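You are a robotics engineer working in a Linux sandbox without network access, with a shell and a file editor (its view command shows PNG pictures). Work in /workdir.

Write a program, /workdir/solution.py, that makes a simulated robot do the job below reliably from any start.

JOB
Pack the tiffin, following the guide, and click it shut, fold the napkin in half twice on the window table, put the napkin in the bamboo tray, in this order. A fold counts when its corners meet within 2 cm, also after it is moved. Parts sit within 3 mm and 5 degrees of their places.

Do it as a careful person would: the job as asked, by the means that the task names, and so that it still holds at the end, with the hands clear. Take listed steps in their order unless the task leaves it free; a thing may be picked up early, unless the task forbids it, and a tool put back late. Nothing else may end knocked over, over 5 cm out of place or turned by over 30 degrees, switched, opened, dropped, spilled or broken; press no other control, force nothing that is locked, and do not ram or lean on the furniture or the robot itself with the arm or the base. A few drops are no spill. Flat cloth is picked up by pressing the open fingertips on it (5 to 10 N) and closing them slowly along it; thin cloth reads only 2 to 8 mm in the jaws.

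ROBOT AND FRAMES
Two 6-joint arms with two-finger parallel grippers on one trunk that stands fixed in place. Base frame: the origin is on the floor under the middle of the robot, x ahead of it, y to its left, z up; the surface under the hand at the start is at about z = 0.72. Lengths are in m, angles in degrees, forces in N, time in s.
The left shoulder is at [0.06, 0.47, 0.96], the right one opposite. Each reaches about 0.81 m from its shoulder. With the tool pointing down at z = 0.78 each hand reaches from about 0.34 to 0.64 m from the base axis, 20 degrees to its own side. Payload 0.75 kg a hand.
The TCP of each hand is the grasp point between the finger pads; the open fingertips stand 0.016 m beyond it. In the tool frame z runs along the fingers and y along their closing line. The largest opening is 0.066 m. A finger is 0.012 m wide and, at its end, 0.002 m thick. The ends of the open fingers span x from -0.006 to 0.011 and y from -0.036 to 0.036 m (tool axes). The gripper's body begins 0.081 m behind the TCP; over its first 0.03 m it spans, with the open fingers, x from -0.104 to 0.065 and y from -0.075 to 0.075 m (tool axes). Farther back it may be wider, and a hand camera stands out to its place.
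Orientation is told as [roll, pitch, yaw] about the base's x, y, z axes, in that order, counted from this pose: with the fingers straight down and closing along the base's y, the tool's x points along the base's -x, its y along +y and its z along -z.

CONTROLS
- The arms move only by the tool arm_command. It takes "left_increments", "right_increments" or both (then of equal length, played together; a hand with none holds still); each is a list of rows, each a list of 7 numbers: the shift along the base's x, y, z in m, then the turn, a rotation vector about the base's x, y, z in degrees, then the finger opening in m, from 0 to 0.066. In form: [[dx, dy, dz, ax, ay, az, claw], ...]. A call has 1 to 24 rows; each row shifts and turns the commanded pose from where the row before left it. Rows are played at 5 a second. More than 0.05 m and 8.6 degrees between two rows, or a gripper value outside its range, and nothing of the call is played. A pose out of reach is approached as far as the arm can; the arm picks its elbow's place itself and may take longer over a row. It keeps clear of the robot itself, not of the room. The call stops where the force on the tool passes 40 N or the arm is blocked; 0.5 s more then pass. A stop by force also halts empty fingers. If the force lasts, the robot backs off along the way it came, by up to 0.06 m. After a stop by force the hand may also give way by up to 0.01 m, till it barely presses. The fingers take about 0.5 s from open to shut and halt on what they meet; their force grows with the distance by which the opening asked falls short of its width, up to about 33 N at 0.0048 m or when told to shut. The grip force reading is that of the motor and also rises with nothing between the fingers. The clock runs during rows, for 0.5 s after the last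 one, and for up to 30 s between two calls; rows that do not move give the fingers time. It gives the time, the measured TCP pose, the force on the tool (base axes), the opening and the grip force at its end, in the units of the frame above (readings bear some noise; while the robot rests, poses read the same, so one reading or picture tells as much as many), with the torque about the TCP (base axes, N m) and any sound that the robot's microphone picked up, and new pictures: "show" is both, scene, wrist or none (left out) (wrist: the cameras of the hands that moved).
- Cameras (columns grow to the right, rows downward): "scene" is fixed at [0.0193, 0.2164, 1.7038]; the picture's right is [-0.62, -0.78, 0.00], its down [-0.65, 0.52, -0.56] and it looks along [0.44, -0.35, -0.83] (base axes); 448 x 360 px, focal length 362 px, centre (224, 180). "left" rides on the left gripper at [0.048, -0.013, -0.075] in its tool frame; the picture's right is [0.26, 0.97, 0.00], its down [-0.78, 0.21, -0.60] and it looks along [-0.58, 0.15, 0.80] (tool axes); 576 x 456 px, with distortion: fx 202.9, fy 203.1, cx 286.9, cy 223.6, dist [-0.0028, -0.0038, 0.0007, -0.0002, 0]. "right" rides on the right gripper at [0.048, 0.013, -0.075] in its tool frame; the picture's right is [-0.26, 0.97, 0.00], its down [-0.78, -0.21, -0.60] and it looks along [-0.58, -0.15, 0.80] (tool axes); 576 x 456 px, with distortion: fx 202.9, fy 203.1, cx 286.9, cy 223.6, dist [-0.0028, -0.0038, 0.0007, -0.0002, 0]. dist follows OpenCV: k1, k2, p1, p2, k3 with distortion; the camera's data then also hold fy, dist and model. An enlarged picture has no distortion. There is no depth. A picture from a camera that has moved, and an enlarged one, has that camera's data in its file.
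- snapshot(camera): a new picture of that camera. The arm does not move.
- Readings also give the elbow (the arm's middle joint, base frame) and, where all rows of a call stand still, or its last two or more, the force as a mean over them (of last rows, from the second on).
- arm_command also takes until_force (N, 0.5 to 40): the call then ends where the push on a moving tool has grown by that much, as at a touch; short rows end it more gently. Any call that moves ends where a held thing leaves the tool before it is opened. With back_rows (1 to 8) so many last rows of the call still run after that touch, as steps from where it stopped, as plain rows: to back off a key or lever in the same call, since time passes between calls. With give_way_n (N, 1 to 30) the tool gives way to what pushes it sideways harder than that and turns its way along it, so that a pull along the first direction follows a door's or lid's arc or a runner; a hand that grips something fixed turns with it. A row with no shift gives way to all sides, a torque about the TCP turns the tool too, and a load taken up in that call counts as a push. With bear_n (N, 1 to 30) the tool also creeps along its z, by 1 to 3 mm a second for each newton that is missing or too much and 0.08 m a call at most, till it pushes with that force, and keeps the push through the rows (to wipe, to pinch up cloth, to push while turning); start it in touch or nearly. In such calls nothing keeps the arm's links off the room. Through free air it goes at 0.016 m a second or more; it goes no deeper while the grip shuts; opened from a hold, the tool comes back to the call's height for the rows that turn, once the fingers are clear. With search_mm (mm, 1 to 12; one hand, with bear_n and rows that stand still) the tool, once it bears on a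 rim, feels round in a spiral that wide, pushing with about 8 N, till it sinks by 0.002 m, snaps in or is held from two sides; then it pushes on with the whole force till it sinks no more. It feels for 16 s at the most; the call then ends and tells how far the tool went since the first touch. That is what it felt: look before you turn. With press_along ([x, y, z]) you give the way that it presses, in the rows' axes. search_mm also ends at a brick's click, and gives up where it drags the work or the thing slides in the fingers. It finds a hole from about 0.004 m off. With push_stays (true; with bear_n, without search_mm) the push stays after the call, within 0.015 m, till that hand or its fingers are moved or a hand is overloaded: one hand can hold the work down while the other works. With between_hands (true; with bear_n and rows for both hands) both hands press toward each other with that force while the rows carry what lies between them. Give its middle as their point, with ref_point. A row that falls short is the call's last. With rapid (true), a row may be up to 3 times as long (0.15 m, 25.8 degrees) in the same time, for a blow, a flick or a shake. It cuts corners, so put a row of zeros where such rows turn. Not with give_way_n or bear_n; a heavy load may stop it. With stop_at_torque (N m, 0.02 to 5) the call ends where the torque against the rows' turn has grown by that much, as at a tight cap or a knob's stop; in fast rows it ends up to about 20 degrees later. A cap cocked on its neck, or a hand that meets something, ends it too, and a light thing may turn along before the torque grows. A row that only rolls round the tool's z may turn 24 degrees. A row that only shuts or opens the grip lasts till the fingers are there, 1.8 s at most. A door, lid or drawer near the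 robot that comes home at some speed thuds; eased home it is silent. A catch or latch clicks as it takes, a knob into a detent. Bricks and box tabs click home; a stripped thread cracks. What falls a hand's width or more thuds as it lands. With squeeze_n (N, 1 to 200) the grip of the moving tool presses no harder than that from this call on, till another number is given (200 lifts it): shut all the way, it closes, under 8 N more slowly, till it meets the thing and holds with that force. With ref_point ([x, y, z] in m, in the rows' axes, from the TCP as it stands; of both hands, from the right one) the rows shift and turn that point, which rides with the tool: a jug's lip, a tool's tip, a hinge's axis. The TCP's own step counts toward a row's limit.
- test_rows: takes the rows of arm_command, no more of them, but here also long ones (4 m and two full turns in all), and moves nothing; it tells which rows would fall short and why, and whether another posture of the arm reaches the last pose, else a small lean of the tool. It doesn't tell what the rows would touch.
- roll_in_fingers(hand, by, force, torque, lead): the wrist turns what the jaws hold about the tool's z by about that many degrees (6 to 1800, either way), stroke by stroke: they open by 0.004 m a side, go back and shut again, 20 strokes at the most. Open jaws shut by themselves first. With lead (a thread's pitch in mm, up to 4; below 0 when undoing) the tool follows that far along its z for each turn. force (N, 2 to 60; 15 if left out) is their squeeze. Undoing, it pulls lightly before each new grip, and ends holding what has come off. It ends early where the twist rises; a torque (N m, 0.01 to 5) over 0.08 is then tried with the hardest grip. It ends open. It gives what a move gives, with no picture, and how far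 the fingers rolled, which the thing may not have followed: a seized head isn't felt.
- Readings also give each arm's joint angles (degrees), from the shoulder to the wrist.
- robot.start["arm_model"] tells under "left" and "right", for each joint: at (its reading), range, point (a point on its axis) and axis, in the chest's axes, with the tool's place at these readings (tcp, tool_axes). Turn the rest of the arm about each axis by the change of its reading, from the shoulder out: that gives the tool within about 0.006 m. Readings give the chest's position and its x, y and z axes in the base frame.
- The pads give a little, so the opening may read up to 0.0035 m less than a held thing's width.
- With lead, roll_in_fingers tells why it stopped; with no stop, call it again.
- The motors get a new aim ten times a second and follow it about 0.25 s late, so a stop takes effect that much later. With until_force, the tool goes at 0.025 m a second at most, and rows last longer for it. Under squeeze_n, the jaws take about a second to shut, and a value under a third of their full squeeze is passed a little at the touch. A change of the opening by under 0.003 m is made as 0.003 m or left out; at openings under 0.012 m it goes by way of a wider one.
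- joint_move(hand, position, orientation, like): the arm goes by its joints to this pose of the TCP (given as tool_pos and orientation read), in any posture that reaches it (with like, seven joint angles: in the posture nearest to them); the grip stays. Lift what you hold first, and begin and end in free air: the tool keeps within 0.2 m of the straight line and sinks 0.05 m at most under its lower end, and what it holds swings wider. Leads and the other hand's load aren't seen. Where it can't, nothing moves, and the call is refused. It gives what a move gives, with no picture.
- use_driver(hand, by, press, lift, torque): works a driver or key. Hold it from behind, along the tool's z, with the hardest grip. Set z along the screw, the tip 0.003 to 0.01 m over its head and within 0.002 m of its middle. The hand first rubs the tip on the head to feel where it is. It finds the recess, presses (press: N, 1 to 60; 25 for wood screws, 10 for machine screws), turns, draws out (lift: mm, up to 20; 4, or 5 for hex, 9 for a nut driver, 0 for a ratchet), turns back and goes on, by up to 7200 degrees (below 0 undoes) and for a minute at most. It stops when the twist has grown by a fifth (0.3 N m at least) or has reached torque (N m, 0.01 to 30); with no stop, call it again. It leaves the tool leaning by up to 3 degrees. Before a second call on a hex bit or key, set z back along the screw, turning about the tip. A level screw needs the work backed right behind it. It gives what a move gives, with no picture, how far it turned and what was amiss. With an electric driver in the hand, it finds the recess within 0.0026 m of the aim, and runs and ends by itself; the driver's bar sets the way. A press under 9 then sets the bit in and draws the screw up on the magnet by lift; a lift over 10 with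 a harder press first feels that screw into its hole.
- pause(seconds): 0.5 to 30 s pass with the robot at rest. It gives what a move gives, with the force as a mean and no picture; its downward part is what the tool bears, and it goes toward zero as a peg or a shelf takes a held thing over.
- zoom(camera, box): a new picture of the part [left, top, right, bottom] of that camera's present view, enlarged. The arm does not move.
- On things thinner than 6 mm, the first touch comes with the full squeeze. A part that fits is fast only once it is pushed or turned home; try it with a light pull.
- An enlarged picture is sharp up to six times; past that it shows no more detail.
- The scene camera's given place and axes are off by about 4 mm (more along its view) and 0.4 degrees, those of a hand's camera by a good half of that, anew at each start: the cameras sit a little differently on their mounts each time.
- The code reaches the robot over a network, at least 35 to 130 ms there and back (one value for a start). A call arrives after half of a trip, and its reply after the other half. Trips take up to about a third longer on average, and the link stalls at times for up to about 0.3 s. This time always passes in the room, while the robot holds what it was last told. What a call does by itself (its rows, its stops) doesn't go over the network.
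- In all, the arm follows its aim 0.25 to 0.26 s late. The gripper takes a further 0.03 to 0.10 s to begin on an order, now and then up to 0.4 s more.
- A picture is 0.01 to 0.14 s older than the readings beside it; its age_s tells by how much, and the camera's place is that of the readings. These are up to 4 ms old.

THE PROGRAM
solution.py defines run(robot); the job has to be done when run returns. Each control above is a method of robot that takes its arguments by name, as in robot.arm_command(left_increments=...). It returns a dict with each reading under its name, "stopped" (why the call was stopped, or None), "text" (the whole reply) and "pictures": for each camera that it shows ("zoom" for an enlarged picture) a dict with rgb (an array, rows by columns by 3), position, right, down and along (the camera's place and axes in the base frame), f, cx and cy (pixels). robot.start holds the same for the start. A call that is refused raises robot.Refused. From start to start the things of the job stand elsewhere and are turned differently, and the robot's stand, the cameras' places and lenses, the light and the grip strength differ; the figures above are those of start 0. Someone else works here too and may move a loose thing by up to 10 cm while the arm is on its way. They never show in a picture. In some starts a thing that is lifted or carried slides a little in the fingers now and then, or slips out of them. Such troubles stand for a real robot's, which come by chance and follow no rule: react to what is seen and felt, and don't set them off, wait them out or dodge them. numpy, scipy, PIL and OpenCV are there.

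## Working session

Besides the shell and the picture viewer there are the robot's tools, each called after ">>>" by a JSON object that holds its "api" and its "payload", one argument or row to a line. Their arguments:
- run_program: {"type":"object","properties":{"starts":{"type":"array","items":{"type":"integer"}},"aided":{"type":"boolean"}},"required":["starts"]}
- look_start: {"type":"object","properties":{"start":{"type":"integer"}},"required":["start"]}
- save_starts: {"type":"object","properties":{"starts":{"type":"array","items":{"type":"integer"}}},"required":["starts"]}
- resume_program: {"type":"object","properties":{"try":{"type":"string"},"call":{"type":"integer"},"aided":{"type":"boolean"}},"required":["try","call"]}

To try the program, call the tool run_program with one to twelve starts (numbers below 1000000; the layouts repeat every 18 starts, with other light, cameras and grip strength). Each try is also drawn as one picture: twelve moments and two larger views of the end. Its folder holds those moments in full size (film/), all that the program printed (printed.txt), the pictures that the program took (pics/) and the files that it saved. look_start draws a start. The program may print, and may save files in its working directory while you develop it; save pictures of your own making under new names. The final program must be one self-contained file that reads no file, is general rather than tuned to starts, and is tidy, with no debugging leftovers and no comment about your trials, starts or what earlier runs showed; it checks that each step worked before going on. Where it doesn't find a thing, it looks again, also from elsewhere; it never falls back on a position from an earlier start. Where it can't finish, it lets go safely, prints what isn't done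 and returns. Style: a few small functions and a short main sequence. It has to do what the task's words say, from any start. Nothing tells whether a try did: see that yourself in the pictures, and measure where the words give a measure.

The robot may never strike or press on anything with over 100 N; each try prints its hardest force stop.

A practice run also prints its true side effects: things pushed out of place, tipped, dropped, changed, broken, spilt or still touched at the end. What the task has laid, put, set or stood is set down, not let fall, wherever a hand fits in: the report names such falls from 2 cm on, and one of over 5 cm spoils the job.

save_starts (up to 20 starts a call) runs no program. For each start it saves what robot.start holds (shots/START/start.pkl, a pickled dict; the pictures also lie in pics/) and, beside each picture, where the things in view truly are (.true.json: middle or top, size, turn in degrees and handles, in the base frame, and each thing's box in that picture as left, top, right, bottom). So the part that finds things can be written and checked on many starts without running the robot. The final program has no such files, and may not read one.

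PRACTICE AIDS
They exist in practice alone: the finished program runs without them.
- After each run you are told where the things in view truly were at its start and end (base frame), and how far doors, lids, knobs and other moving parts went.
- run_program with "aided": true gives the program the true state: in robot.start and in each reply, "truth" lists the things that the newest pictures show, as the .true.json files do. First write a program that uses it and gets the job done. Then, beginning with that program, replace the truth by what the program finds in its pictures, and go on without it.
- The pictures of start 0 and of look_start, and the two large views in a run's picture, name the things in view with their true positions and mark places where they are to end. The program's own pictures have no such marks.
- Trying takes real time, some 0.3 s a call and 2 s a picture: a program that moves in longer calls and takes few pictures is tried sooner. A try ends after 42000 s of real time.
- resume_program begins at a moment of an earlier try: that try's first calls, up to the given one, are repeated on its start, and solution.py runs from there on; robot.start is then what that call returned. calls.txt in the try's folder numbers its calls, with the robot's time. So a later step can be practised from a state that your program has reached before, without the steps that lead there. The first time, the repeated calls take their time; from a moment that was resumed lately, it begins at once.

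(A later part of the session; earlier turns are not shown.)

>>> {"api": "run_program", "payload": {
  "starts": [1,11,18,19,23,28],
  "aided": true
}}

```text
start 1: the program ran to its end; ended at 331 s after 203 calls; force stops 0; side effects: none; picture: runs/089_start1/film.png
truly, at the start (base frame, m): yellow rice tin middle [0.578, -0.411, 0.752], turned -90.0 degrees; roti roll middle [0.342, -0.412, 0.739], turned 0.0 degrees; roti roll middle [0.402, -0.412, 0.739], turned 0.0 degrees; roti roll middle [0.455, -0.423, 0.739], turned 15.0 degrees; laddoo sweet middle [0.549, -0.202, 0.747], turned -90.0 degrees; laddoo sweet middle [0.549, -0.277, 0.747], turned -90.0 degrees; laddoo sweet middle [0.625, -0.17, 0.747], turned -158.0 degrees; laddoo sweet middle [0.641, -0.254, 0.747], turned -134.0 degrees; red tiffin tin middle [0.383, -0.549, 0.752], turned -90.0 degrees; green tiffin tin middle [0.469, -0.675, 0.755], turned -90.0 degrees; tiffin lid middle [0.568, -0.562, 0.744], turned -90.0 degrees; napkin middle [0.452, 0.172, 0.72], its own corners [[0.339, 0.326, 0.721], [0.299, 0.069, 0.721], [0.558, 0.025, 0.721], [0.598, 0.282, 0.722]], 100% lying open; tray top [0.415, -0.239, 0.733], turned -90.0 degrees; bamboo tray middle [0.415, -0.239, 0.739], turned -90.0 degrees; blue board middle [0.483, -0.437, 0.724], turned -90.0 degrees
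truly, at the end (base frame, m): yellow rice tin middle [0.578, -0.411, 0.752], turned -90.0 degrees; roti roll middle [0.342, -0.412, 0.739], turned 0.0 degrees; roti roll middle [0.402, -0.412, 0.739], turned 0.0 degrees; roti roll middle [0.455, -0.423, 0.739], turned 15.0 degrees; laddoo sweet middle [0.549, -0.202, 0.747], turned -90.0 degrees; laddoo sweet middle [0.549, -0.277, 0.747], turned -90.0 degrees; laddoo sweet middle [0.625, -0.17, 0.747], turned -158.0 degrees; laddoo sweet middle [0.641, -0.254, 0.747], turned -134.0 degrees; red tiffin tin middle [0.383, -0.549, 0.752], turned -90.0 degrees; green tiffin tin middle [0.469, -0.675, 0.755], turned -90.0 degrees; tiffin lid middle [0.568, -0.562, 0.744], turned -90.0 degrees; napkin middle [0.428, -0.245, 0.74], its own corners [[0.463, -0.189, 0.734], [0.455, -0.191, 0.734], [0.471, -0.197, 0.734], [0.5, -0.206, 0.734]], 25% lying open; tray top [0.415, -0.239, 0.733], turned -90.0 degrees; bamboo tray middle [0.415, -0.239, 0.739], turned -90.0 degrees; blue board middle [0.483, -0.437, 0.724], turned -90.0 degrees; tiffin guide middle [0.82, -0.383, 0.853], turned -100.0 degrees
(0.066, 0.026, 0.02) calib 268 0.21
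calibL 482 0.11
box [452,171] [261,256] -9 ph [-2, 12] rest [-23,-93] rest [-5,-5] rest [-5,-5] rest [-5,-5] box [441,86] [258,260] -11 l-5r-1 l+4 l-6 l+3 w 2.9 2.9 w 1.7 1.7 hang [[-4],[-7]] left [[6,1],[0,1]] MAX1 6 t=185
box [385,32] [130,258] -149 r-0l+2 w 3.6 right [12,11,19,14] w 3.0 3.6 w 3.0 3.4 hang [[-10,-2,6,6],[3,-6,0,3],[5,-3,-5,2]] left [[-14,0,6,8],[7,-9,2,0]] MAX2 24 t=268
box [389,51] [133,135] -148 keel [2,1,5,-2] w 3.6 left [[-1,5,7,-10],[-1,-17,-9,28]] MAX3 47 t=331
in tray [57. 43. -5.]

start 11: the program ran to its end; ended at 254 s after 164 calls; force stops 0; side effects: none; picture: runs/089_start11/film.png
truly, at the start (base frame, m): yellow rice tin middle [0.526, -0.451, 0.752], turned -93.0 degrees; roti roll middle [0.298, -0.412, 0.739], turned 3.0 degrees; roti roll middle [0.35, -0.441, 0.739], turned -3.0 degrees; roti roll middle [0.411, -0.468, 0.739], turned -149.0 degrees; laddoo sweet middle [0.513, -0.22, 0.747], turned 91.0 degrees; laddoo sweet middle [0.508, -0.284, 0.747], turned -31.0 degrees; laddoo sweet middle [0.577, -0.244, 0.747], turned -93.0 degrees; laddoo sweet middle [0.572, -0.319, 0.747], turned -93.0 degrees; red tiffin tin middle [0.323, -0.577, 0.752], turned -93.0 degrees; green tiffin tin middle [0.401, -0.708, 0.755], turned -93.0 degrees; tiffin lid middle [0.507, -0.601, 0.744], turned -93.0 degrees; napkin middle [0.433, 0.131, 0.72], its own corners [[0.308, 0.275, 0.721], [0.289, 0.016, 0.721], [0.551, -0.006, 0.721], [0.57, 0.253, 0.722]], 100% lying open; window table top [0.605, -0.45, 0.72], turned -90.0 degrees; tray top [0.373, -0.269, 0.733], turned -93.0 degrees; blue board middle [0.429, -0.471, 0.724], turned -93.0 degrees; bamboo tray middle [0.373, -0.269, 0.739], turned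 -93.0 degrees
truly, at the end (base frame, m): yellow rice tin middle [0.526, -0.451, 0.752], turned -93.0 degrees; roti roll middle [0.281, -0.561, 0.739], turned -4.0 degrees; roti roll middle [0.346, -0.565, 0.739], turned -4.0 degrees; roti roll middle [0.407, -0.548, 0.739], turned -94.0 degrees; laddoo sweet middle [0.513, -0.22, 0.747], turned 91.0 degrees; laddoo sweet middle [0.508, -0.284, 0.747], turned -31.0 degrees; laddoo sweet middle [0.577, -0.244, 0.747], turned -93.0 degrees; laddoo sweet middle [0.572, -0.319, 0.747], turned -93.0 degrees; red tiffin tin middle [0.307, -0.647, 0.752], turned -93.0 degrees; green tiffin tin middle [0.401, -0.708, 0.755], turned -93.0 degrees; tiffin lid middle [0.507, -0.601, 0.744], turned -93.0 degrees; napkin middle [0.374, -0.26, 0.735], its own corners [[0.304, -0.141, 0.731], [0.391, -0.167, 0.729], [0.475, -0.247, 0.73], [0.471, -0.24, 0.732]], 36% lying open; window table top [0.605, -0.45, 0.72], turned -90.0 degrees; tray top [0.362, -0.438, 0.733], turned -94.0 degrees; bamboo tray middle [0.362, -0.438, 0.739], turned -94.0 degrees; blue board middle [0.429, -0.471, 0.724], turned -93.0 degrees
(0.04, 0, 0.018) calib 273 0.18
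calibL 467 0.14
box [440,128] [260,260] -5 ph [-2, -13] l-0r+4 r-2 w 2.9 1.9 w 1.8 1.9 hang [[-4],[10]] left [[6,-9],[20,-9]] MAX1 22 t=132
box [385,32] [136,263] -147 r-0l-1 w 1.9 right [-6,6,14,11] w 1.6 1.9 w 1.6 1.8 hang [[-2,-27,14,16],[48,-45,-59,56],[13,-15,-13,14]] left [[-23,-16,48,-9],[65,-33,-99,68]] MAX2 179 t=200
box [365,40] [178,167] -142 w 1.8 keel [-13,-1,-1,6] w 1.8 left [[-45,31,52,-38],[67,-21,-109,63]] MAX3 201 t=254
in tray [ 48. 239.  -9.]

start 18: the program ran to its end; ended at 279 s after 178 calls; force stops 0; side effects: none; picture: runs/089_start18/film.png
truly, at the start (base frame, m): yellow rice tin middle [0.53, -0.465, 0.752], turned -90.0 degrees; roti roll middle [0.294, -0.465, 0.739], turned 0.0 degrees; roti roll middle [0.437, -0.562, 0.739], turned -176.0 degrees; roti roll middle [0.414, -0.465, 0.739], turned 0.0 degrees; laddoo sweet middle [0.501, -0.255, 0.747], turned -90.0 degrees; laddoo sweet middle [0.496, -0.31, 0.747], turned 172.0 degrees; laddoo sweet middle [0.563, -0.206, 0.747], turned -82.0 degrees; laddoo sweet middle [0.587, -0.339, 0.747], turned 156.0 degrees; red tiffin tin middle [0.335, -0.602, 0.752], turned -90.0 degrees; green tiffin tin middle [0.42, -0.728, 0.755], turned -90.0 degrees; tiffin lid middle [0.52, -0.615, 0.744], turned -90.0 degrees; napkin middle [0.421, 0.065, 0.72], its own corners [[0.334, 0.235, 0.721], [0.253, -0.012, 0.721], [0.502, -0.097, 0.721], [0.582, 0.15, 0.722]], 100% lying open; tray top [0.367, -0.292, 0.733], turned -90.0 degrees; bamboo tray middle [0.367, -0.292, 0.739], turned -90.0 degrees; blue board middle [0.435, -0.49, 0.724], turned -90.0 degrees
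truly, at the end (base frame, m): yellow rice tin middle [0.53, -0.465, 0.752], turned -90.0 degrees; roti roll middle [0.294, -0.465, 0.739], turned 0.0 degrees; roti roll middle [0.437, -0.562, 0.739], turned -176.0 degrees; roti roll middle [0.414, -0.465, 0.739], turned 0.0 degrees; laddoo sweet middle [0.501, -0.255, 0.747], turned -90.0 degrees; laddoo sweet middle [0.496, -0.31, 0.747], turned 172.0 degrees; laddoo sweet middle [0.563, -0.206, 0.747], turned -82.0 degrees; laddoo sweet middle [0.587, -0.339, 0.747], turned 156.0 degrees; red tiffin tin middle [0.335, -0.602, 0.752], turned -90.0 degrees; green tiffin tin middle [0.42, -0.728, 0.755], turned -90.0 degrees; tiffin lid middle [0.52, -0.615, 0.744], turned -90.0 degrees; napkin middle [0.368, -0.282, 0.74], its own corners [[0.419, -0.2, 0.753], [0.348, -0.177, 0.731], [0.458, -0.295, 0.733], [0.457, -0.263, 0.733]], 35% lying open; tray top [0.367, -0.292, 0.733], turned -90.0 degrees; bamboo tray middle [0.367, -0.292, 0.739], turned -90.0 degrees; blue board middle [0.435, -0.49, 0.724], turned -90.0 degrees; tiffin guide middle [0.763, -0.488, 0.853], turned -88.0 degrees
(0.04, 0, 0.018) calib 274 0.27
calibL 446 0.09
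box [425,65] [255,258] -18 ph [0, -12] l-4r-1 l+1 w 2.0 2.3 w 2.0 2.0 hang [[-2],[-6]] left [[2,-1],[-1,-1]] MAX1 3 t=138
box [383,31] [129,258] -149 r+6l+1 r-2 w 3.0 right [4,-1,10,14] w 1.7 3.0 w 1.7 2.6 hang [[-8,-34,28,14],[44,-62,-18,37],[13,-14,-14,16]] left [[-18,-25,42,1],[50,-58,-26,35]] MAX2 108 t=222
box [371,45] [130,162] -131 hov [[-5,-7]] w 3.6 keel [-2,1,0,-3] w 3.6 left [[-61,57,34,-29],[38,-73,-2,37]] MAX3 161 t=279
in tray [53. 58. -1.]

start 19: the program ran to its end; ended at 262 s after 164 calls; force stops 0; side effects: none; picture: runs/089_start19/film.png
truly, at the start (base frame, m): yellow rice tin middle [0.578, -0.411, 0.752], turned -90.0 degrees; roti roll middle [0.342, -0.412, 0.739], turned 0.0 degrees; roti roll middle [0.402, -0.412, 0.739], turned 0.0 degrees; roti roll middle [0.455, -0.423, 0.739], turned 15.0 degrees; laddoo sweet middle [0.549, -0.202, 0.747], turned -90.0 degrees; laddoo sweet middle [0.549, -0.277, 0.747], turned -90.0 degrees; laddoo sweet middle [0.625, -0.17, 0.747], turned -158.0 degrees; laddoo sweet middle [0.641, -0.254, 0.747], turned -134.0 degrees; red tiffin tin middle [0.383, -0.549, 0.752], turned -90.0 degrees; green tiffin tin middle [0.469, -0.675, 0.755], turned -90.0 degrees; tiffin lid middle [0.568, -0.562, 0.744], turned -90.0 degrees; napkin middle [0.452, 0.172, 0.72], its own corners [[0.339, 0.326, 0.721], [0.299, 0.069, 0.721], [0.558, 0.025, 0.721], [0.598, 0.282, 0.722]], 100% lying open; window table top [0.655, -0.4, 0.72], turned -90.0 degrees; tray top [0.415, -0.239, 0.733], turned -90.0 degrees; bamboo tray middle [0.415, -0.239, 0.739], turned -90.0 degrees; blue board middle [0.483, -0.437, 0.724], turned -90.0 degrees
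truly, at the end (base frame, m): yellow rice tin middle [0.578, -0.411, 0.752], turned -90.0 degrees; roti roll middle [0.342, -0.412, 0.739], turned 0.0 degrees; roti roll middle [0.402, -0.412, 0.739], turned 0.0 degrees; roti roll middle [0.455, -0.423, 0.739], turned 15.0 degrees; laddoo sweet middle [0.549, -0.202, 0.747], turned -90.0 degrees; laddoo sweet middle [0.549, -0.277, 0.747], turned -90.0 degrees; laddoo sweet middle [0.625, -0.17, 0.747], turned -158.0 degrees; laddoo sweet middle [0.641, -0.254, 0.747], turned -134.0 degrees; red tiffin tin middle [0.383, -0.549, 0.752], turned -90.0 degrees; green tiffin tin middle [0.469, -0.675, 0.755], turned -90.0 degrees; tiffin lid middle [0.568, -0.562, 0.744], turned -90.0 degrees; napkin middle [0.42, -0.223, 0.742], its own corners [[0.339, -0.109, 0.751], [0.431, -0.129, 0.746], [0.505, -0.202, 0.734], [0.498, -0.193, 0.735]], 37% lying open; window table top [0.655, -0.4, 0.72], turned -90.0 degrees; tray top [0.415, -0.239, 0.733], turned -90.0 degrees; bamboo tray middle [0.415, -0.239, 0.739], turned -90.0 degrees; blue board middle [0.483, -0.437, 0.724], turned -90.0 degrees
(0.046, 0.03, 0.018) calib 287 0.25
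calibL 514 0.12
box [452,171] [260,255] -9 ph [-2, 12] rest [-26,-90] rest [-5,-5] rest [-5,-5] rest [-5,-5] box [441,91] [258,259] -14 l-1r+0 w 2.5 2.3 w 2.1 2.1 hang [[-2],[-6]] left [[6,1],[-2,0]] MAX1 6 t=142
box [386,33] [131,258] -149 r+2l-1 w 1.7 right [1,4,13,11] w 1.7 1.7 w 1.7 1.7 hang [[-7,-9,-9,25],[33,-26,-61,53],[16,-17,-17,20]] left [[-4,-26,16,14],[53,4,-121,64]] MAX2 191 t=205
box [362,29] [192,142] -142 hov [[12,10]] keel [-10,2,-1,-1] w 1.5 left [[-44,29,49,-35],[62,-12,-104,55]] MAX3 191 t=262
in tray [28. 81.  2.]

start 23: the program ran to its end; ended at 245 s after 156 calls; force stops 0; side effects: none; picture: runs/089_start23/film.png
truly, at the start (base frame, m): yellow rice tin middle [0.549, -0.444, 0.752], turned -105.0 degrees; roti roll middle [0.294, -0.465, 0.739], turned 0.0 degrees; roti roll middle [0.353, -0.445, 0.739], turned -95.0 degrees; roti roll middle [0.414, -0.465, 0.739], turned 0.0 degrees; laddoo sweet middle [0.514, -0.217, 0.747], turned 164.0 degrees; laddoo sweet middle [0.501, -0.33, 0.747], turned -90.0 degrees; laddoo sweet middle [0.569, -0.255, 0.747], turned -90.0 degrees; laddoo sweet middle [0.599, -0.312, 0.747], turned -76.0 degrees; red tiffin tin middle [0.335, -0.602, 0.752], turned -90.0 degrees; green tiffin tin middle [0.42, -0.728, 0.755], turned -90.0 degrees; tiffin lid middle [0.52, -0.615, 0.744], turned -90.0 degrees; napkin middle [0.371, 0.098, 0.72], its own corners [[0.254, 0.249, 0.721], [0.221, -0.009, 0.721], [0.481, -0.046, 0.721], [0.514, 0.212, 0.722]], 100% lying open; window table top [0.605, -0.45, 0.72], turned -90.0 degrees; tray top [0.367, -0.292, 0.733], turned -90.0 degrees; bamboo tray middle [0.367, -0.292, 0.739], turned -90.0 degrees; blue board middle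 [0.435, -0.49, 0.724], turned -90.0 degrees
truly, at the end (base frame, m): yellow rice tin middle [0.549, -0.444, 0.752], turned -105.0 degrees; roti roll middle [0.294, -0.465, 0.739], turned 0.0 degrees; roti roll middle [0.353, -0.445, 0.739], turned -95.0 degrees; roti roll middle [0.414, -0.465, 0.739], turned 0.0 degrees; laddoo sweet middle [0.514, -0.217, 0.747], turned 164.0 degrees; laddoo sweet middle [0.501, -0.33, 0.747], turned -90.0 degrees; laddoo sweet middle [0.569, -0.255, 0.747], turned -90.0 degrees; laddoo sweet middle [0.599, -0.312, 0.747], turned -76.0 degrees; red tiffin tin middle [0.335, -0.602, 0.752], turned -90.0 degrees; green tiffin tin middle [0.42, -0.728, 0.755], turned -90.0 degrees; tiffin lid middle [0.52, -0.615, 0.744], turned -90.0 degrees; napkin middle [0.361, -0.263, 0.742], its own corners [[0.389, -0.154, 0.736], [0.304, -0.158, 0.721], [0.412, -0.244, 0.734], [0.431, -0.241, 0.734]], 37% lying open; window table top [0.605, -0.45, 0.72], turned -90.0 degrees; tray top [0.367, -0.292, 0.733], turned -90.0 degrees; bamboo tray middle [0.367, -0.292, 0.739], turned -90.0 degrees; blue board middle [0.435, -0.49, 0.724], turned -90.0 degrees
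(0.046, 0.03, 0.018) calib 244 0.28
calibL 424 0.11
box [377,104] [258,256] -7 ph [-1, -11] l-4r-0 l+1 w 2.8 2.4 w 2.0 2.0 hang [[-3],[6]] left [[1,-6],[10,-7]] MAX1 12 t=132
box [383,37] [131,261] -147 r+1l+1 w 1.6 right [9,5,11,13] w 1.6 1.6 w 1.6 1.6 hang [[-3,-12,0,15],[45,-83,-21,58],[18,-20,-20,21]] left [[-27,5,32,-10],[64,-101,-32,68]] MAX2 170 t=190
box [363,33] [166,180] -119 hov [[-8,-1]] keel [6,-10,3,1] w 2.0 left [[-45,41,45,-42],[28,-80,5,47]] MAX3 152 t=245
in tray [17. 93. -8.]

start 28: the program ran to its end; ended at 268 s after 165 calls; force stops 0; side effects: none; picture: runs/089_start28/film.png
truly, at the start (base frame, m): yellow rice tin middle [0.535, -0.452, 0.752], turned -88.0 degrees; roti roll middle [0.299, -0.459, 0.739], turned 2.0 degrees; roti roll middle [0.359, -0.457, 0.739], turned 2.0 degrees; roti roll middle [0.406, -0.439, 0.739], turned 9.0 degrees; laddoo sweet middle [0.5, -0.243, 0.747], turned -88.0 degrees; laddoo sweet middle [0.512, -0.302, 0.747], turned 120.0 degrees; laddoo sweet middle [0.584, -0.214, 0.747], turned -130.0 degrees; laddoo sweet middle [0.574, -0.297, 0.747], turned 79.0 degrees; red tiffin tin middle [0.343, -0.595, 0.752], turned -88.0 degrees; green tiffin tin middle [0.432, -0.718, 0.755], turned -88.0 degrees; tiffin lid middle [0.529, -0.603, 0.744], turned -88.0 degrees; napkin middle [0.437, 0.136, 0.72], its own corners [[0.295, 0.264, 0.721], [0.307, 0.004, 0.721], [0.57, 0.013, 0.721], [0.558, 0.272, 0.722]], 100% lying open; tray top [0.367, -0.284, 0.733], turned -88.0 degrees; blue board middle [0.44, -0.48, 0.724], turned -88.0 degrees; bamboo tray middle [0.367, -0.284, 0.739], turned -88.0 degrees
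truly, at the end (base frame, m): yellow rice tin middle [0.535, -0.452, 0.752], turned -88.0 degrees; roti roll middle [0.299, -0.459, 0.739], turned 2.0 degrees; roti roll middle [0.359, -0.457, 0.739], turned 2.0 degrees; roti roll middle [0.406, -0.439, 0.739], turned 9.0 degrees; laddoo sweet middle [0.5, -0.243, 0.747], turned -88.0 degrees; laddoo sweet middle [0.512, -0.302, 0.747], turned 120.0 degrees; laddoo sweet middle [0.584, -0.214, 0.747], turned -130.0 degrees; laddoo sweet middle [0.574, -0.297, 0.747], turned 79.0 degrees; red tiffin tin middle [0.343, -0.595, 0.752], turned -88.0 degrees; green tiffin tin middle [0.432, -0.718, 0.755], turned -88.0 degrees; tiffin lid middle [0.529, -0.603, 0.744], turned -88.0 degrees; napkin middle [0.356, -0.279, 0.744], its own corners [[0.286, -0.18, 0.769], [0.29, -0.199, 0.734], [0.4, -0.237, 0.734], [0.404, -0.223, 0.736]], 28% lying open; tray top [0.367, -0.284, 0.733], turned -89.0 degrees; bamboo tray middle [0.367, -0.284, 0.739], turned -89.0 degrees; blue board middle [0.44, -0.48, 0.724], turned -88.0 degrees; tiffin guide middle [0.759, -0.54, 0.853], turned -86.0 degrees
(0.066, 0.026, 0.02) calib 275 0.25
calibL 507 0.16
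box [444,132] [261,259] 1 ph [-3, -12] l-2r-3 r+1 w 2.1 3.2 w 2.0 1.7 hang [[-3],[-6]] left [[4,0],[1,-2]] MAX1 4 t=135
box [390,36] [131,261] -148 r-1l+0 w 3.3 right [-2,1,11,12] w 1.7 3.3 w 1.7 2.0 hang [[11,-36,-12,36],[51,-75,-38,62],[12,-14,-13,16]] left [[-17,-24,38,3],[68,-66,-72,71]] MAX2 150 t=207
box [359,40] [175,153] -142 hov [[-7,-7]] keel [-22,0,7,-1] w 3.3 left [[-29,13,32,-15],[54,-55,-58,59]] MAX3 132 t=268
in tray [-22.  74.   4.]
```

```bash
cd /workdir; for s in 1 11 18 19 23 28; do cp runs/089_start$s/state.pkl data/s89_$s.pkl; done; python3 - <<'E'
import pickle,numpy as np,cv2
rows=[]
for s in ('087_start4','089_start1','089_start18','089_start19','089_start23','089_start28'):
    st=pickle.load(open(f'runs/{s}/state.pkl','rb')); L=[l for l in st['log'] if l['side']=='left' and l['tag'] in('','ruck','rise','left')]
    i=[k for k,l in enumerate(L) if l['tag']=='ruck'][0]
    ims=[cv2.resize(np.asarray(l['pic']['rgb'])[130:270,200:400,::-1],None,fx=1.5,fy=1.5,interpolation=cv2.INTER_CUBIC) for l in L[i-1:i+3]]
    cv2.putText(ims[0],s,(5,20),0,.6,(255,0,0),2); rows.append(np.hstack(ims))
    cs=[np.array([o for o in l['truth'] if o['name']=='napkin'][0]['own_corners']) for l in L[i-1:i+3]]; y=np.array([.515,-.857,0])
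    print(s,[((c-cs[0])@y*[1,-1,-1,1]*1e3).round().astype(int).tolist() for c in cs[1:]],[l['width'] for l in L[i-1:i+3]])
cv2.imwrite('v/a.png',np.vstack(rows))
E
```

```text
087_start4 [] [0.0033]
089_start1 [[7, 4, 7, 7], [3, 3, 6, 3], [12, 13, 21, 15]] [0.0456, 0.0312, 0.0338, 0.003]
089_start18 [[5, 1, 3, 7], [4, 0, 4, 4], [4, -1, 11, 15]] [0.0459, 0.034, 0.0327, 0.0017]
089_start19 [[4, 3, 7, 6], [2, 3, 11, 3], [2, 3, 16, 12]] [0.0452, 0.0333, 0.0327, 0.0017]
089_start23 [[10, 4, 3, 11], [7, 6, 7, 9], [8, 6, 12, 14]] [0.0456, 0.0324, 0.0328, 0.0016]
089_start28 [[3, 2, 7, 7], [1, 2, 8, 4], [-1, 1, 12, 14]] [0.0461, 0.0309, 0.0336, 0.0017]Traceback (most recent call last):
  File "<stdin>", line 10, in <module>
    return _nx.concatenate(arrs, 0, dtype=dtype, casting=casting)
           ~~~~~~~~~~~~~~~^^^^^^^^^^^^^^^^^^^^^^^^^^^^^^^^^^^^^^^
ValueError: all the input array dimensions except for the concatenation axis must match exactly, but along dimension 1, the array at index 0 has size 300 and the array at index 1 has size 1200
```

View /workdir/v/a.png

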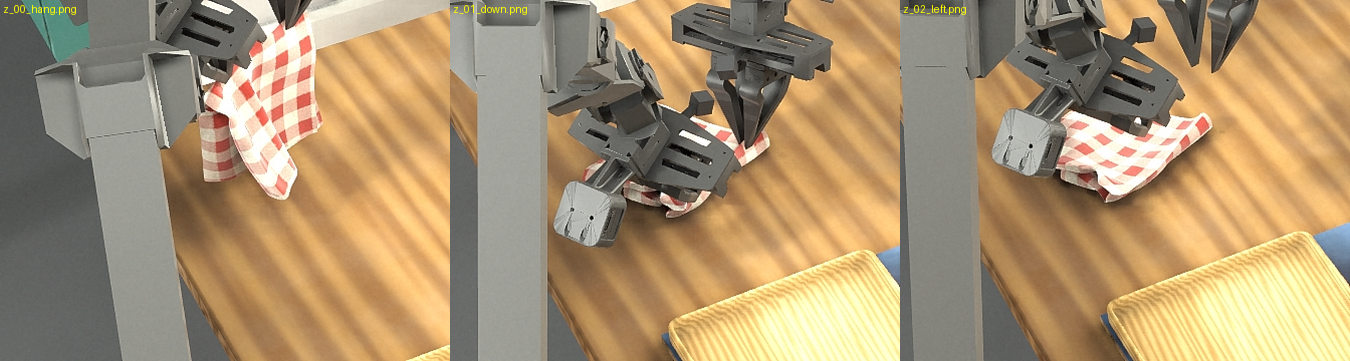

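```bash
cd /workdir; cat > cm.py <<'E'
import sys,pickle
for r in sys.argv[1:]:
    calls=[l.split() for l in open(f'runs/{r}/calls.txt') if l[0].isdigit()]; log=pickle.load(open(f'runs/{r}/state.pkl','rb'))['log']
    snaps=[int(c[0]) for c in calls if c[-1]=='snapshot']; z=[int(c[0]) for c in calls if c[-1]=='zoom']
    if len(snaps)>len(log): snaps.remove(z[0]-1)
    print(r,' '.join('%d%s%s'%(n,l['side'][0],l['tag']) for n,l in zip(snaps[-len(log):],log) if l['tag'] not in('survey',)))
E
python3 cm.py 089_start19 089_start28 089_start18
cat > t40.py <<'E'
CASES={19:(P(.386,.033,TABLE_Z),-149),28:(P(.390,.036,TABLE_Z),-148),18:(P(.383,.031,TABLE_Z),-149)}
S=19; VAR=[(.046,.022,9),(.046,.014,18),(.046,.022,18),(.052,.026,9),(.046,.03,9),(.066,.03,9),(.046,.022,9)]
def run(robot):
    d=Dev(robot,'/workdir/data/s89_%d.pkl'%S); L,R=d.L,d.R; m=lambda v:str((np.array(v)*1e3).round().astype(int).tolist()).replace(' ',''); globals().update(DEBUG=lambda t,*a:print(m(list(a[0].values())),end=' ') if t=='pressed' else None)
    if DRY: globals().update(stripes=lambda *a:0); Cloth.recentre=lambda s,b:b.middle; L.move(P(.33,.3,.96),hand_pose(.5))
    R.move(P(.33,-.3,.95)); an=D(CASES[S][1]); box=Box(CASES[S][0],np.array([.13,.26]),an,turn(an*UP).T[:2]); (inward,across),back=box.axes,box.angle+np.pi; red=across; rows=[]
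    def meas(tag,c0=None):
        if DRY: return 0
        v=d.look(L); ims.append(cv2.resize(v.rgb[120:280,190:410,::-1].clip(0,255).astype(np.uint8),None,fx=1.1,fy=1.1)); c=corners(d)
        if c0 is not None: print(tag,m((c-c0)@across*[1,-1,-1,1]),end=' ')
        return c
    L.opening=.046; pose=hover({L:L.reaching(box.middle-.045*inward,hand_pose(back,.27,an),an+np.pi/2)},box,red)[L]
    for w,g,f in VAR:
        ims=[]; print('\n',(w,g,f),end=' '); PRESS['bear_n']=9; L.opening=w; press_astride({L:pose},red); PRESS['bear_n']=f; stroke({L:[w]*3}); c0=meas(''); DRY or print('reg',m([(c0[3]-c0[0])@across,(c0[2]-c0[1])@across]),end=' ')
        stroke({L:np.linspace(w,w-g,int(g/.004)+1)[1:]}); meas('ruck',c0); z=L.tip[2]
        lift_off([L],.003); print('up',m([L.tip[2]-z]),end=' '); meas('',c0); L.grip(0.,2); meas('shut',c0); print('W',round(L.width*1e3,1),end=' ')
        PRESS['bear_n']=9; stroke({L:[0,0,0,0,*np.linspace(.012,w,7),w]}); lift_off([L],.016); meas('back',c0)
        if not DRY: rows.append(np.hstack(ims)); cv2.imwrite('m.png',np.vstack(rows))
E
cat t_common.py t40.py > t.py; ./build.sh t.py; DRY=1 python3 dry.py 4 2>&1 | tail -2
```

```text
089_start19 17rright 19rright 22lleft 24lleft 26lleft 28lleft 30lleft 32l 34l 51l 53l 57l 58r 64l 65r 71llifted 72rlifted 85r 87r 91r 92l 101r 102l 103rpress 105lruck 109lrise 111lleft 113rright 117llifted 118rlifted 135r 137r 140r 146rpress 153rkeel
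089_start28 17rright 19rright 22lleft 24lleft 26lleft 28lleft 30lleft 32l 34l 38l 39r 47l 48r 64r 70llifted 71rlifted 84r 86r 90r 91l 102r 103l 104rpress 106lruck 110lrise 112lleft 114rright 118llifted 119rlifted 135r 137r 140r 150rpress 155rkeel
089_start18 17rright 19rright 22lleft 24lleft 26lleft 28lleft 30lleft 32l 34l 38l 39r 49l 50r 65l 71llifted 72rlifted 87r 89r 93r 94l 106r 107l 121r 122rpress 124lruck 128lrise 130lleft 132rright 136llifted 137rlifted 150r 152r 155r 166rpress 168rkeel
 (0.066, 0.03, 9) [0] up [8] W 2.0 
 (0.046, 0.022, 9) [0] up [8] W 2.0 dry ok 124.99999999999991 99
```

>>> {"api": "resume_program", "payload": {
  "try": "089_start19",
  "call": 87,
  "aided": true
}}

```text
start 19: the program ran to its end; ended at 440 s after 274 calls; force stops 0; side effects: none; picture: runs/090_start19/film.png
truly, at the start (base frame, m): yellow rice tin middle [0.578, -0.411, 0.752], turned -90.0 degrees; roti roll middle [0.342, -0.412, 0.739], turned 0.0 degrees; roti roll middle [0.402, -0.412, 0.739], turned 0.0 degrees; roti roll middle [0.455, -0.423, 0.739], turned 15.0 degrees; laddoo sweet middle [0.549, -0.202, 0.747], turned -90.0 degrees; laddoo sweet middle [0.549, -0.277, 0.747], turned -90.0 degrees; laddoo sweet middle [0.625, -0.17, 0.747], turned -158.0 degrees; laddoo sweet middle [0.641, -0.254, 0.747], turned -134.0 degrees; red tiffin tin middle [0.383, -0.549, 0.752], turned -90.0 degrees; green tiffin tin middle [0.469, -0.675, 0.755], turned -90.0 degrees; tiffin lid middle [0.568, -0.562, 0.744], turned -90.0 degrees; napkin middle [0.452, 0.172, 0.72], its own corners [[0.339, 0.326, 0.721], [0.299, 0.069, 0.721], [0.558, 0.025, 0.721], [0.598, 0.282, 0.722]], 100% lying open; window table top [0.655, -0.4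, 0.72], turned -90.0 degrees; tray top [0.415, -0.239, 0.733], turned -90.0 degrees; bamboo tray middle [0.415, -0.239, 0.739], turned -90.0 degrees; blue board middle [0.483, -0.437, 0.724], turned -90.0 degrees
truly, at the end (base frame, m): yellow rice tin middle [0.578, -0.411, 0.752], turned -90.0 degrees; roti roll middle [0.342, -0.412, 0.739], turned 0.0 degrees; roti roll middle [0.402, -0.412, 0.739], turned 0.0 degrees; roti roll middle [0.455, -0.423, 0.739], turned 15.0 degrees; laddoo sweet middle [0.549, -0.202, 0.747], turned -90.0 degrees; laddoo sweet middle [0.549, -0.277, 0.747], turned -90.0 degrees; laddoo sweet middle [0.625, -0.17, 0.747], turned -158.0 degrees; laddoo sweet middle [0.641, -0.254, 0.747], turned -134.0 degrees; red tiffin tin middle [0.383, -0.549, 0.752], turned -90.0 degrees; green tiffin tin middle [0.469, -0.675, 0.755], turned -90.0 degrees; tiffin lid middle [0.568, -0.562, 0.744], turned -90.0 degrees; napkin middle [0.404, 0.026, 0.723], its own corners [[0.409, 0.165, 0.722], [0.502, -0.072, 0.721], [0.518, -0.026, 0.721], [0.423, 0.157, 0.722]], 53% lying open; window table top [0.655, -0.4, 0.72], turned -90.0 degrees; tray top [0.415, -0.239, 0.733], turned -90.0 degrees; bamboo tray middle [0.415, -0.239, 0.739], turned -90.0 degrees; blue board middle [0.483, -0.437, 0.724], turned -90.0 degrees

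 (0.046, 0.022, 9) [1] reg [-1,-1] ruck [13,1,11,14] up [3]  [10,1,12,10] shut [11,13,28,14] W 8.9 back [1,-1,3,2] 
 (0.046, 0.014, 18) [-2] reg [0,-5] ruck [14,-2,1,13] up [3]  [8,-2,4,8] shut [14,12,22,15] W 2.5 back [-1,-1,-1,0] 
 (0.046, 0.022, 18) [-8] [1] reg [1,-5] ruck [18,2,7,17] up [4]  [13,4,10,12] shut [17,11,21,35] W 2.5 back [-1,-7,-2,12] 
 (0.052, 0.026, 9) [5] [1] reg [14,-10] ruck [18,12,9,18] up [2]  [12,8,10,14] shut [29,7,23,31] W 4.6 back [4,-6,5,4] 
 (0.046, 0.03, 9) [3] [0] reg [13,-20] ruck [21,14,14,22] up [2]  [16,15,15,16] shut [20,13,27,27] W 2.9 back [7,-3,3,6] 
 (0.066, 0.03, 9) [5] [-3] [4] [-3] reg [12,-24] ruck [23,14,17,22] up [2]  [20,14,17,19] shut [29,23,31,32] W 8.6 back [-4,-3,-8,-1] 
 (0.046, 0.022, 9) [2] reg [15,-19] ruck [15,11,11,14] up [4]  [13,13,14,12] shut [14,15,34,20] W 2.7 back [4,-2,10,3]
```

View /workdir/runs/090_start19/m.png

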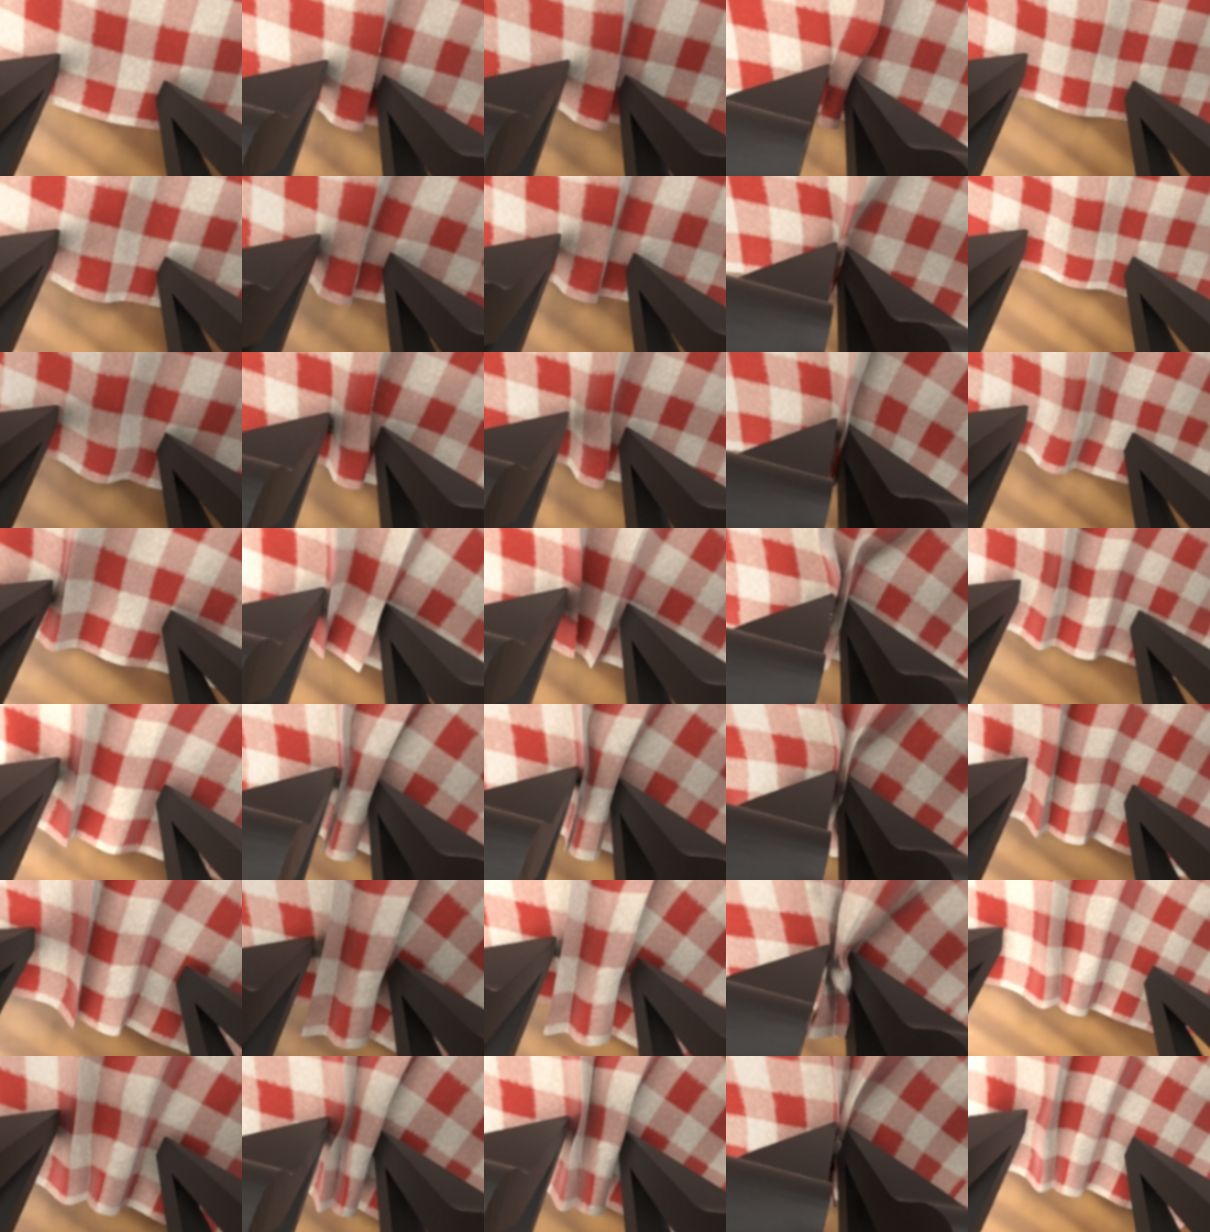

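```bash
cd /workdir && cat > t41.py <<'E'
CASES={19:(P(.386,.033,TABLE_Z),-149),28:(P(.390,.036,TABLE_Z),-148),18:(P(.383,.031,TABLE_Z),-149)}
S=19; VAR=[(.046,20,0,4),(.046,9,0,4),(.046,9,2,4),(.046,9,-2,4),(.046,5,0,4),(.04,20,0,4),(.04,9,0,4),(.046,28,0,4),(.046,9,0,1),(.046,14,0,4),(.046,9,0,4)]
def run(robot):
    d=Dev(robot,'/workdir/data/s89_%d.pkl'%S); L,R=d.L,d.R; m=lambda v:str((np.array(v)*1e3).round().astype(int).tolist()).replace(' ',''); globals().update(DEBUG=lambda t,*a:print(m(list(a[0].values())),end=' ') if t=='pressed' else None)
    if DRY: globals().update(stripes=lambda *a:0); Cloth.recentre=lambda s,b:b.middle; L.move(P(.33,.3,.96),hand_pose(.5))
    R.move(P(.33,-.3,.95)); an=D(CASES[S][1]); box=Box(CASES[S][0],np.array([.13,.26]),an,turn(an*UP).T[:2]); (inward,across),back=box.axes,box.angle+np.pi; red=across; ims=[]
    def meas(tag,c0=None):
        if DRY: return 0
        v=d.look(L); c=corners(d)
        if tag=='ruck': ims.append(cv2.resize(v.rgb[120:280,190:410,::-1].clip(0,255).astype(np.uint8),None,fx=1.1,fy=1.1)); cv2.imwrite('m.png',np.vstack([np.hstack((ims+[ims[0]*0]*12)[i:i+6]) for i in (0,6)]))
        if c0 is not None: print(tag,m((c-c0)@across*[1,-1,-1,1]),end=' ')
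        return c
    L.opening=.046; pose=hover({L:L.reaching(box.middle-.045*inward,hand_pose(back,.27,an),an+np.pi/2)},box,red)[L]
    for w,f,t,n in VAR:
        print('\n',(w,f,t,n),end=' '); PRESS['bear_n']=9; L.opening=w; press_astride({L:pose},red); PRESS['bear_n']=f; spin=D(t)*inward
        play({L:[[*np.cross(L.rot@TIP,spin),*np.degrees(spin),w]]+[[0]*6+[w]]*4},**PRESS); c0=meas(''); tip=L.tip; print('tilt %.1f'%np.degrees(L.rot[2,1]*np.sign(L.rot[:,1]@across)),end=' ')
        stroke({L:[*np.linspace(w,w-.016,n+1)[1:],w-.016]}); meas('ruck',c0); print('mv',m([(L.tip-tip)@across]),round(L.width*1e3),end=' ')
        stroke({L:[*np.linspace(w-.016,w+.003,5)[1:],w+.003]}); lift_off([L],.016); meas('back',c0)
E
cat t_common.py t41.py > t.py; ./build.sh t.py; DRY=1 python3 dry.py 4 2>&1 | tail -1
```

```text
 (0.046, 9, 0, 4) [0] tilt -0.2 mv [0] 30 dry ok 152.1999999999999 123
```

>>> {"api": "resume_program", "payload": {
  "try": "089_start19",
  "call": 87,
  "aided": true
}}

```text
start 19: the program ran to its end; ended at 581 s after 470 calls; force stops 0; side effects: none; picture: runs/091_start19/film.png
truly, at the start (base frame, m): yellow rice tin middle [0.578, -0.411, 0.752], turned -90.0 degrees; roti roll middle [0.342, -0.412, 0.739], turned 0.0 degrees; roti roll middle [0.402, -0.412, 0.739], turned 0.0 degrees; roti roll middle [0.455, -0.423, 0.739], turned 15.0 degrees; laddoo sweet middle [0.549, -0.202, 0.747], turned -90.0 degrees; laddoo sweet middle [0.549, -0.277, 0.747], turned -90.0 degrees; laddoo sweet middle [0.625, -0.17, 0.747], turned -158.0 degrees; laddoo sweet middle [0.641, -0.254, 0.747], turned -134.0 degrees; red tiffin tin middle [0.383, -0.549, 0.752], turned -90.0 degrees; green tiffin tin middle [0.469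, -0.675, 0.755], turned -90.0 degrees; tiffin lid middle [0.568, -0.562, 0.744], turned -90.0 degrees; napkin middle [0.452, 0.172, 0.72], its own corners [[0.339, 0.326, 0.721], [0.299, 0.069, 0.721], [0.558, 0.025, 0.721], [0.598, 0.282, 0.722]], 100% lying open; window table top [0.655, -0.4, 0.72], turned -90.0 degrees; tray top [0.415, -0.239, 0.733], turned -90.0 degrees; bamboo tray middle [0.415, -0.239, 0.739], turned -90.0 degrees; blue board middle [0.483, -0.437, 0.724], turned -90.0 degrees
truly, at the end (base frame, m): yellow rice tin middle [0.578, -0.411, 0.752], turned -90.0 degrees; roti roll middle [0.342, -0.412, 0.739], turned 0.0 degrees; roti roll middle [0.402, -0.412, 0.739], turned 0.0 degrees; roti roll middle [0.455, -0.423, 0.739], turned 15.0 degrees; laddoo sweet middle [0.549, -0.202, 0.747], turned -90.0 degrees; laddoo sweet middle [0.549, -0.277, 0.747], turned -90.0 degrees; laddoo sweet middle [0.625, -0.17, 0.747], turned -158.0 degrees; laddoo sweet middle [0.641, -0.254, 0.747], turned -134.0 degrees; red tiffin tin middle [0.383, -0.549, 0.752], turned -90.0 degrees; green tiffin tin middle [0.469, -0.675, 0.755], turned -90.0 degrees; tiffin lid middle [0.568, -0.562, 0.744], turned -90.0 degrees; napkin middle [0.396, 0.02, 0.722], its own corners [[0.382, 0.162, 0.722], [0.515, -0.052, 0.721], [0.52, -0.048, 0.721], [0.38, 0.163, 0.723]], 53% lying open; window table top [0.655, -0.4, 0.72], turned -90.0 degrees; tray top [0.415, -0.239, 0.733], turned -90.0 degrees; bamboo tray middle [0.415, -0.239, 0.739], turned -90.0 degrees; blue board middle [0.483, -0.437, 0.724], turned -90.0 degrees

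 (0.046, 20, 0, 4) [-6] [4] [-1] tilt 0.6 ruck [14,3,5,12] mv [3] 28 back [2,2,1,0] 
 (0.046, 9, 0, 4) [-5] [-1] tilt 0.3 ruck [9,9,9,9] mv [0] 29 back [-2,1,-1,-2] 
 (0.046, 9, 2, 4) [-3] [-5] [-3] tilt 1.8 ruck [9,5,6,9] mv [-1] 28 back [-3,4,4,-4] 
 (0.046, 9, -2, 4) [-5] [-3] tilt -1.3 ruck [0,7,7,2] mv [1] 28 back [-4,0,0,-4] 
 (0.046, 5, 0, 4) [-6] [-1] tilt 0.2 ruck [9,10,11,9] mv [0] 29 back [-1,0,0,-2] 
 (0.04, 20, 0, 4) [-8] [-1] tilt 0.6 ruck [15,4,5,15] mv [4] 23 back [-1,2,2,0] 
 (0.04, 9, 0, 4) [-7] [-3] [-2] tilt 0.6 ruck [10,9,9,11] mv [1] 22 back [-1,1,1,-1] 
 (0.046, 28, 0, 4) [-12] [7] [-7] [-4] tilt 0.9   !! t=460.4 ['stopped in row 2 (left hand): the held thing left the tool; the commanded pose is now the measured one']
ruck [8,1,1,9] mv [3] 35 back [8,1,1,8] 
 (0.046, 9, 0, 1) [3] [9] [1] tilt 0.3 ruck [9,7,8,9] mv [0] 30 back [-3,-1,-1,-3] 
 (0.046, 14, 0, 4) [10] [7] [0] tilt 0.4 ruck [11,6,6,12] mv [1] 29 back [-1,-1,-1,0] 
 (0.046, 9, 0, 4) [10] [3] tilt 0.1 ruck [11,6,7,11] mv [1] 28 back [-1,-1,-1,-2]
```

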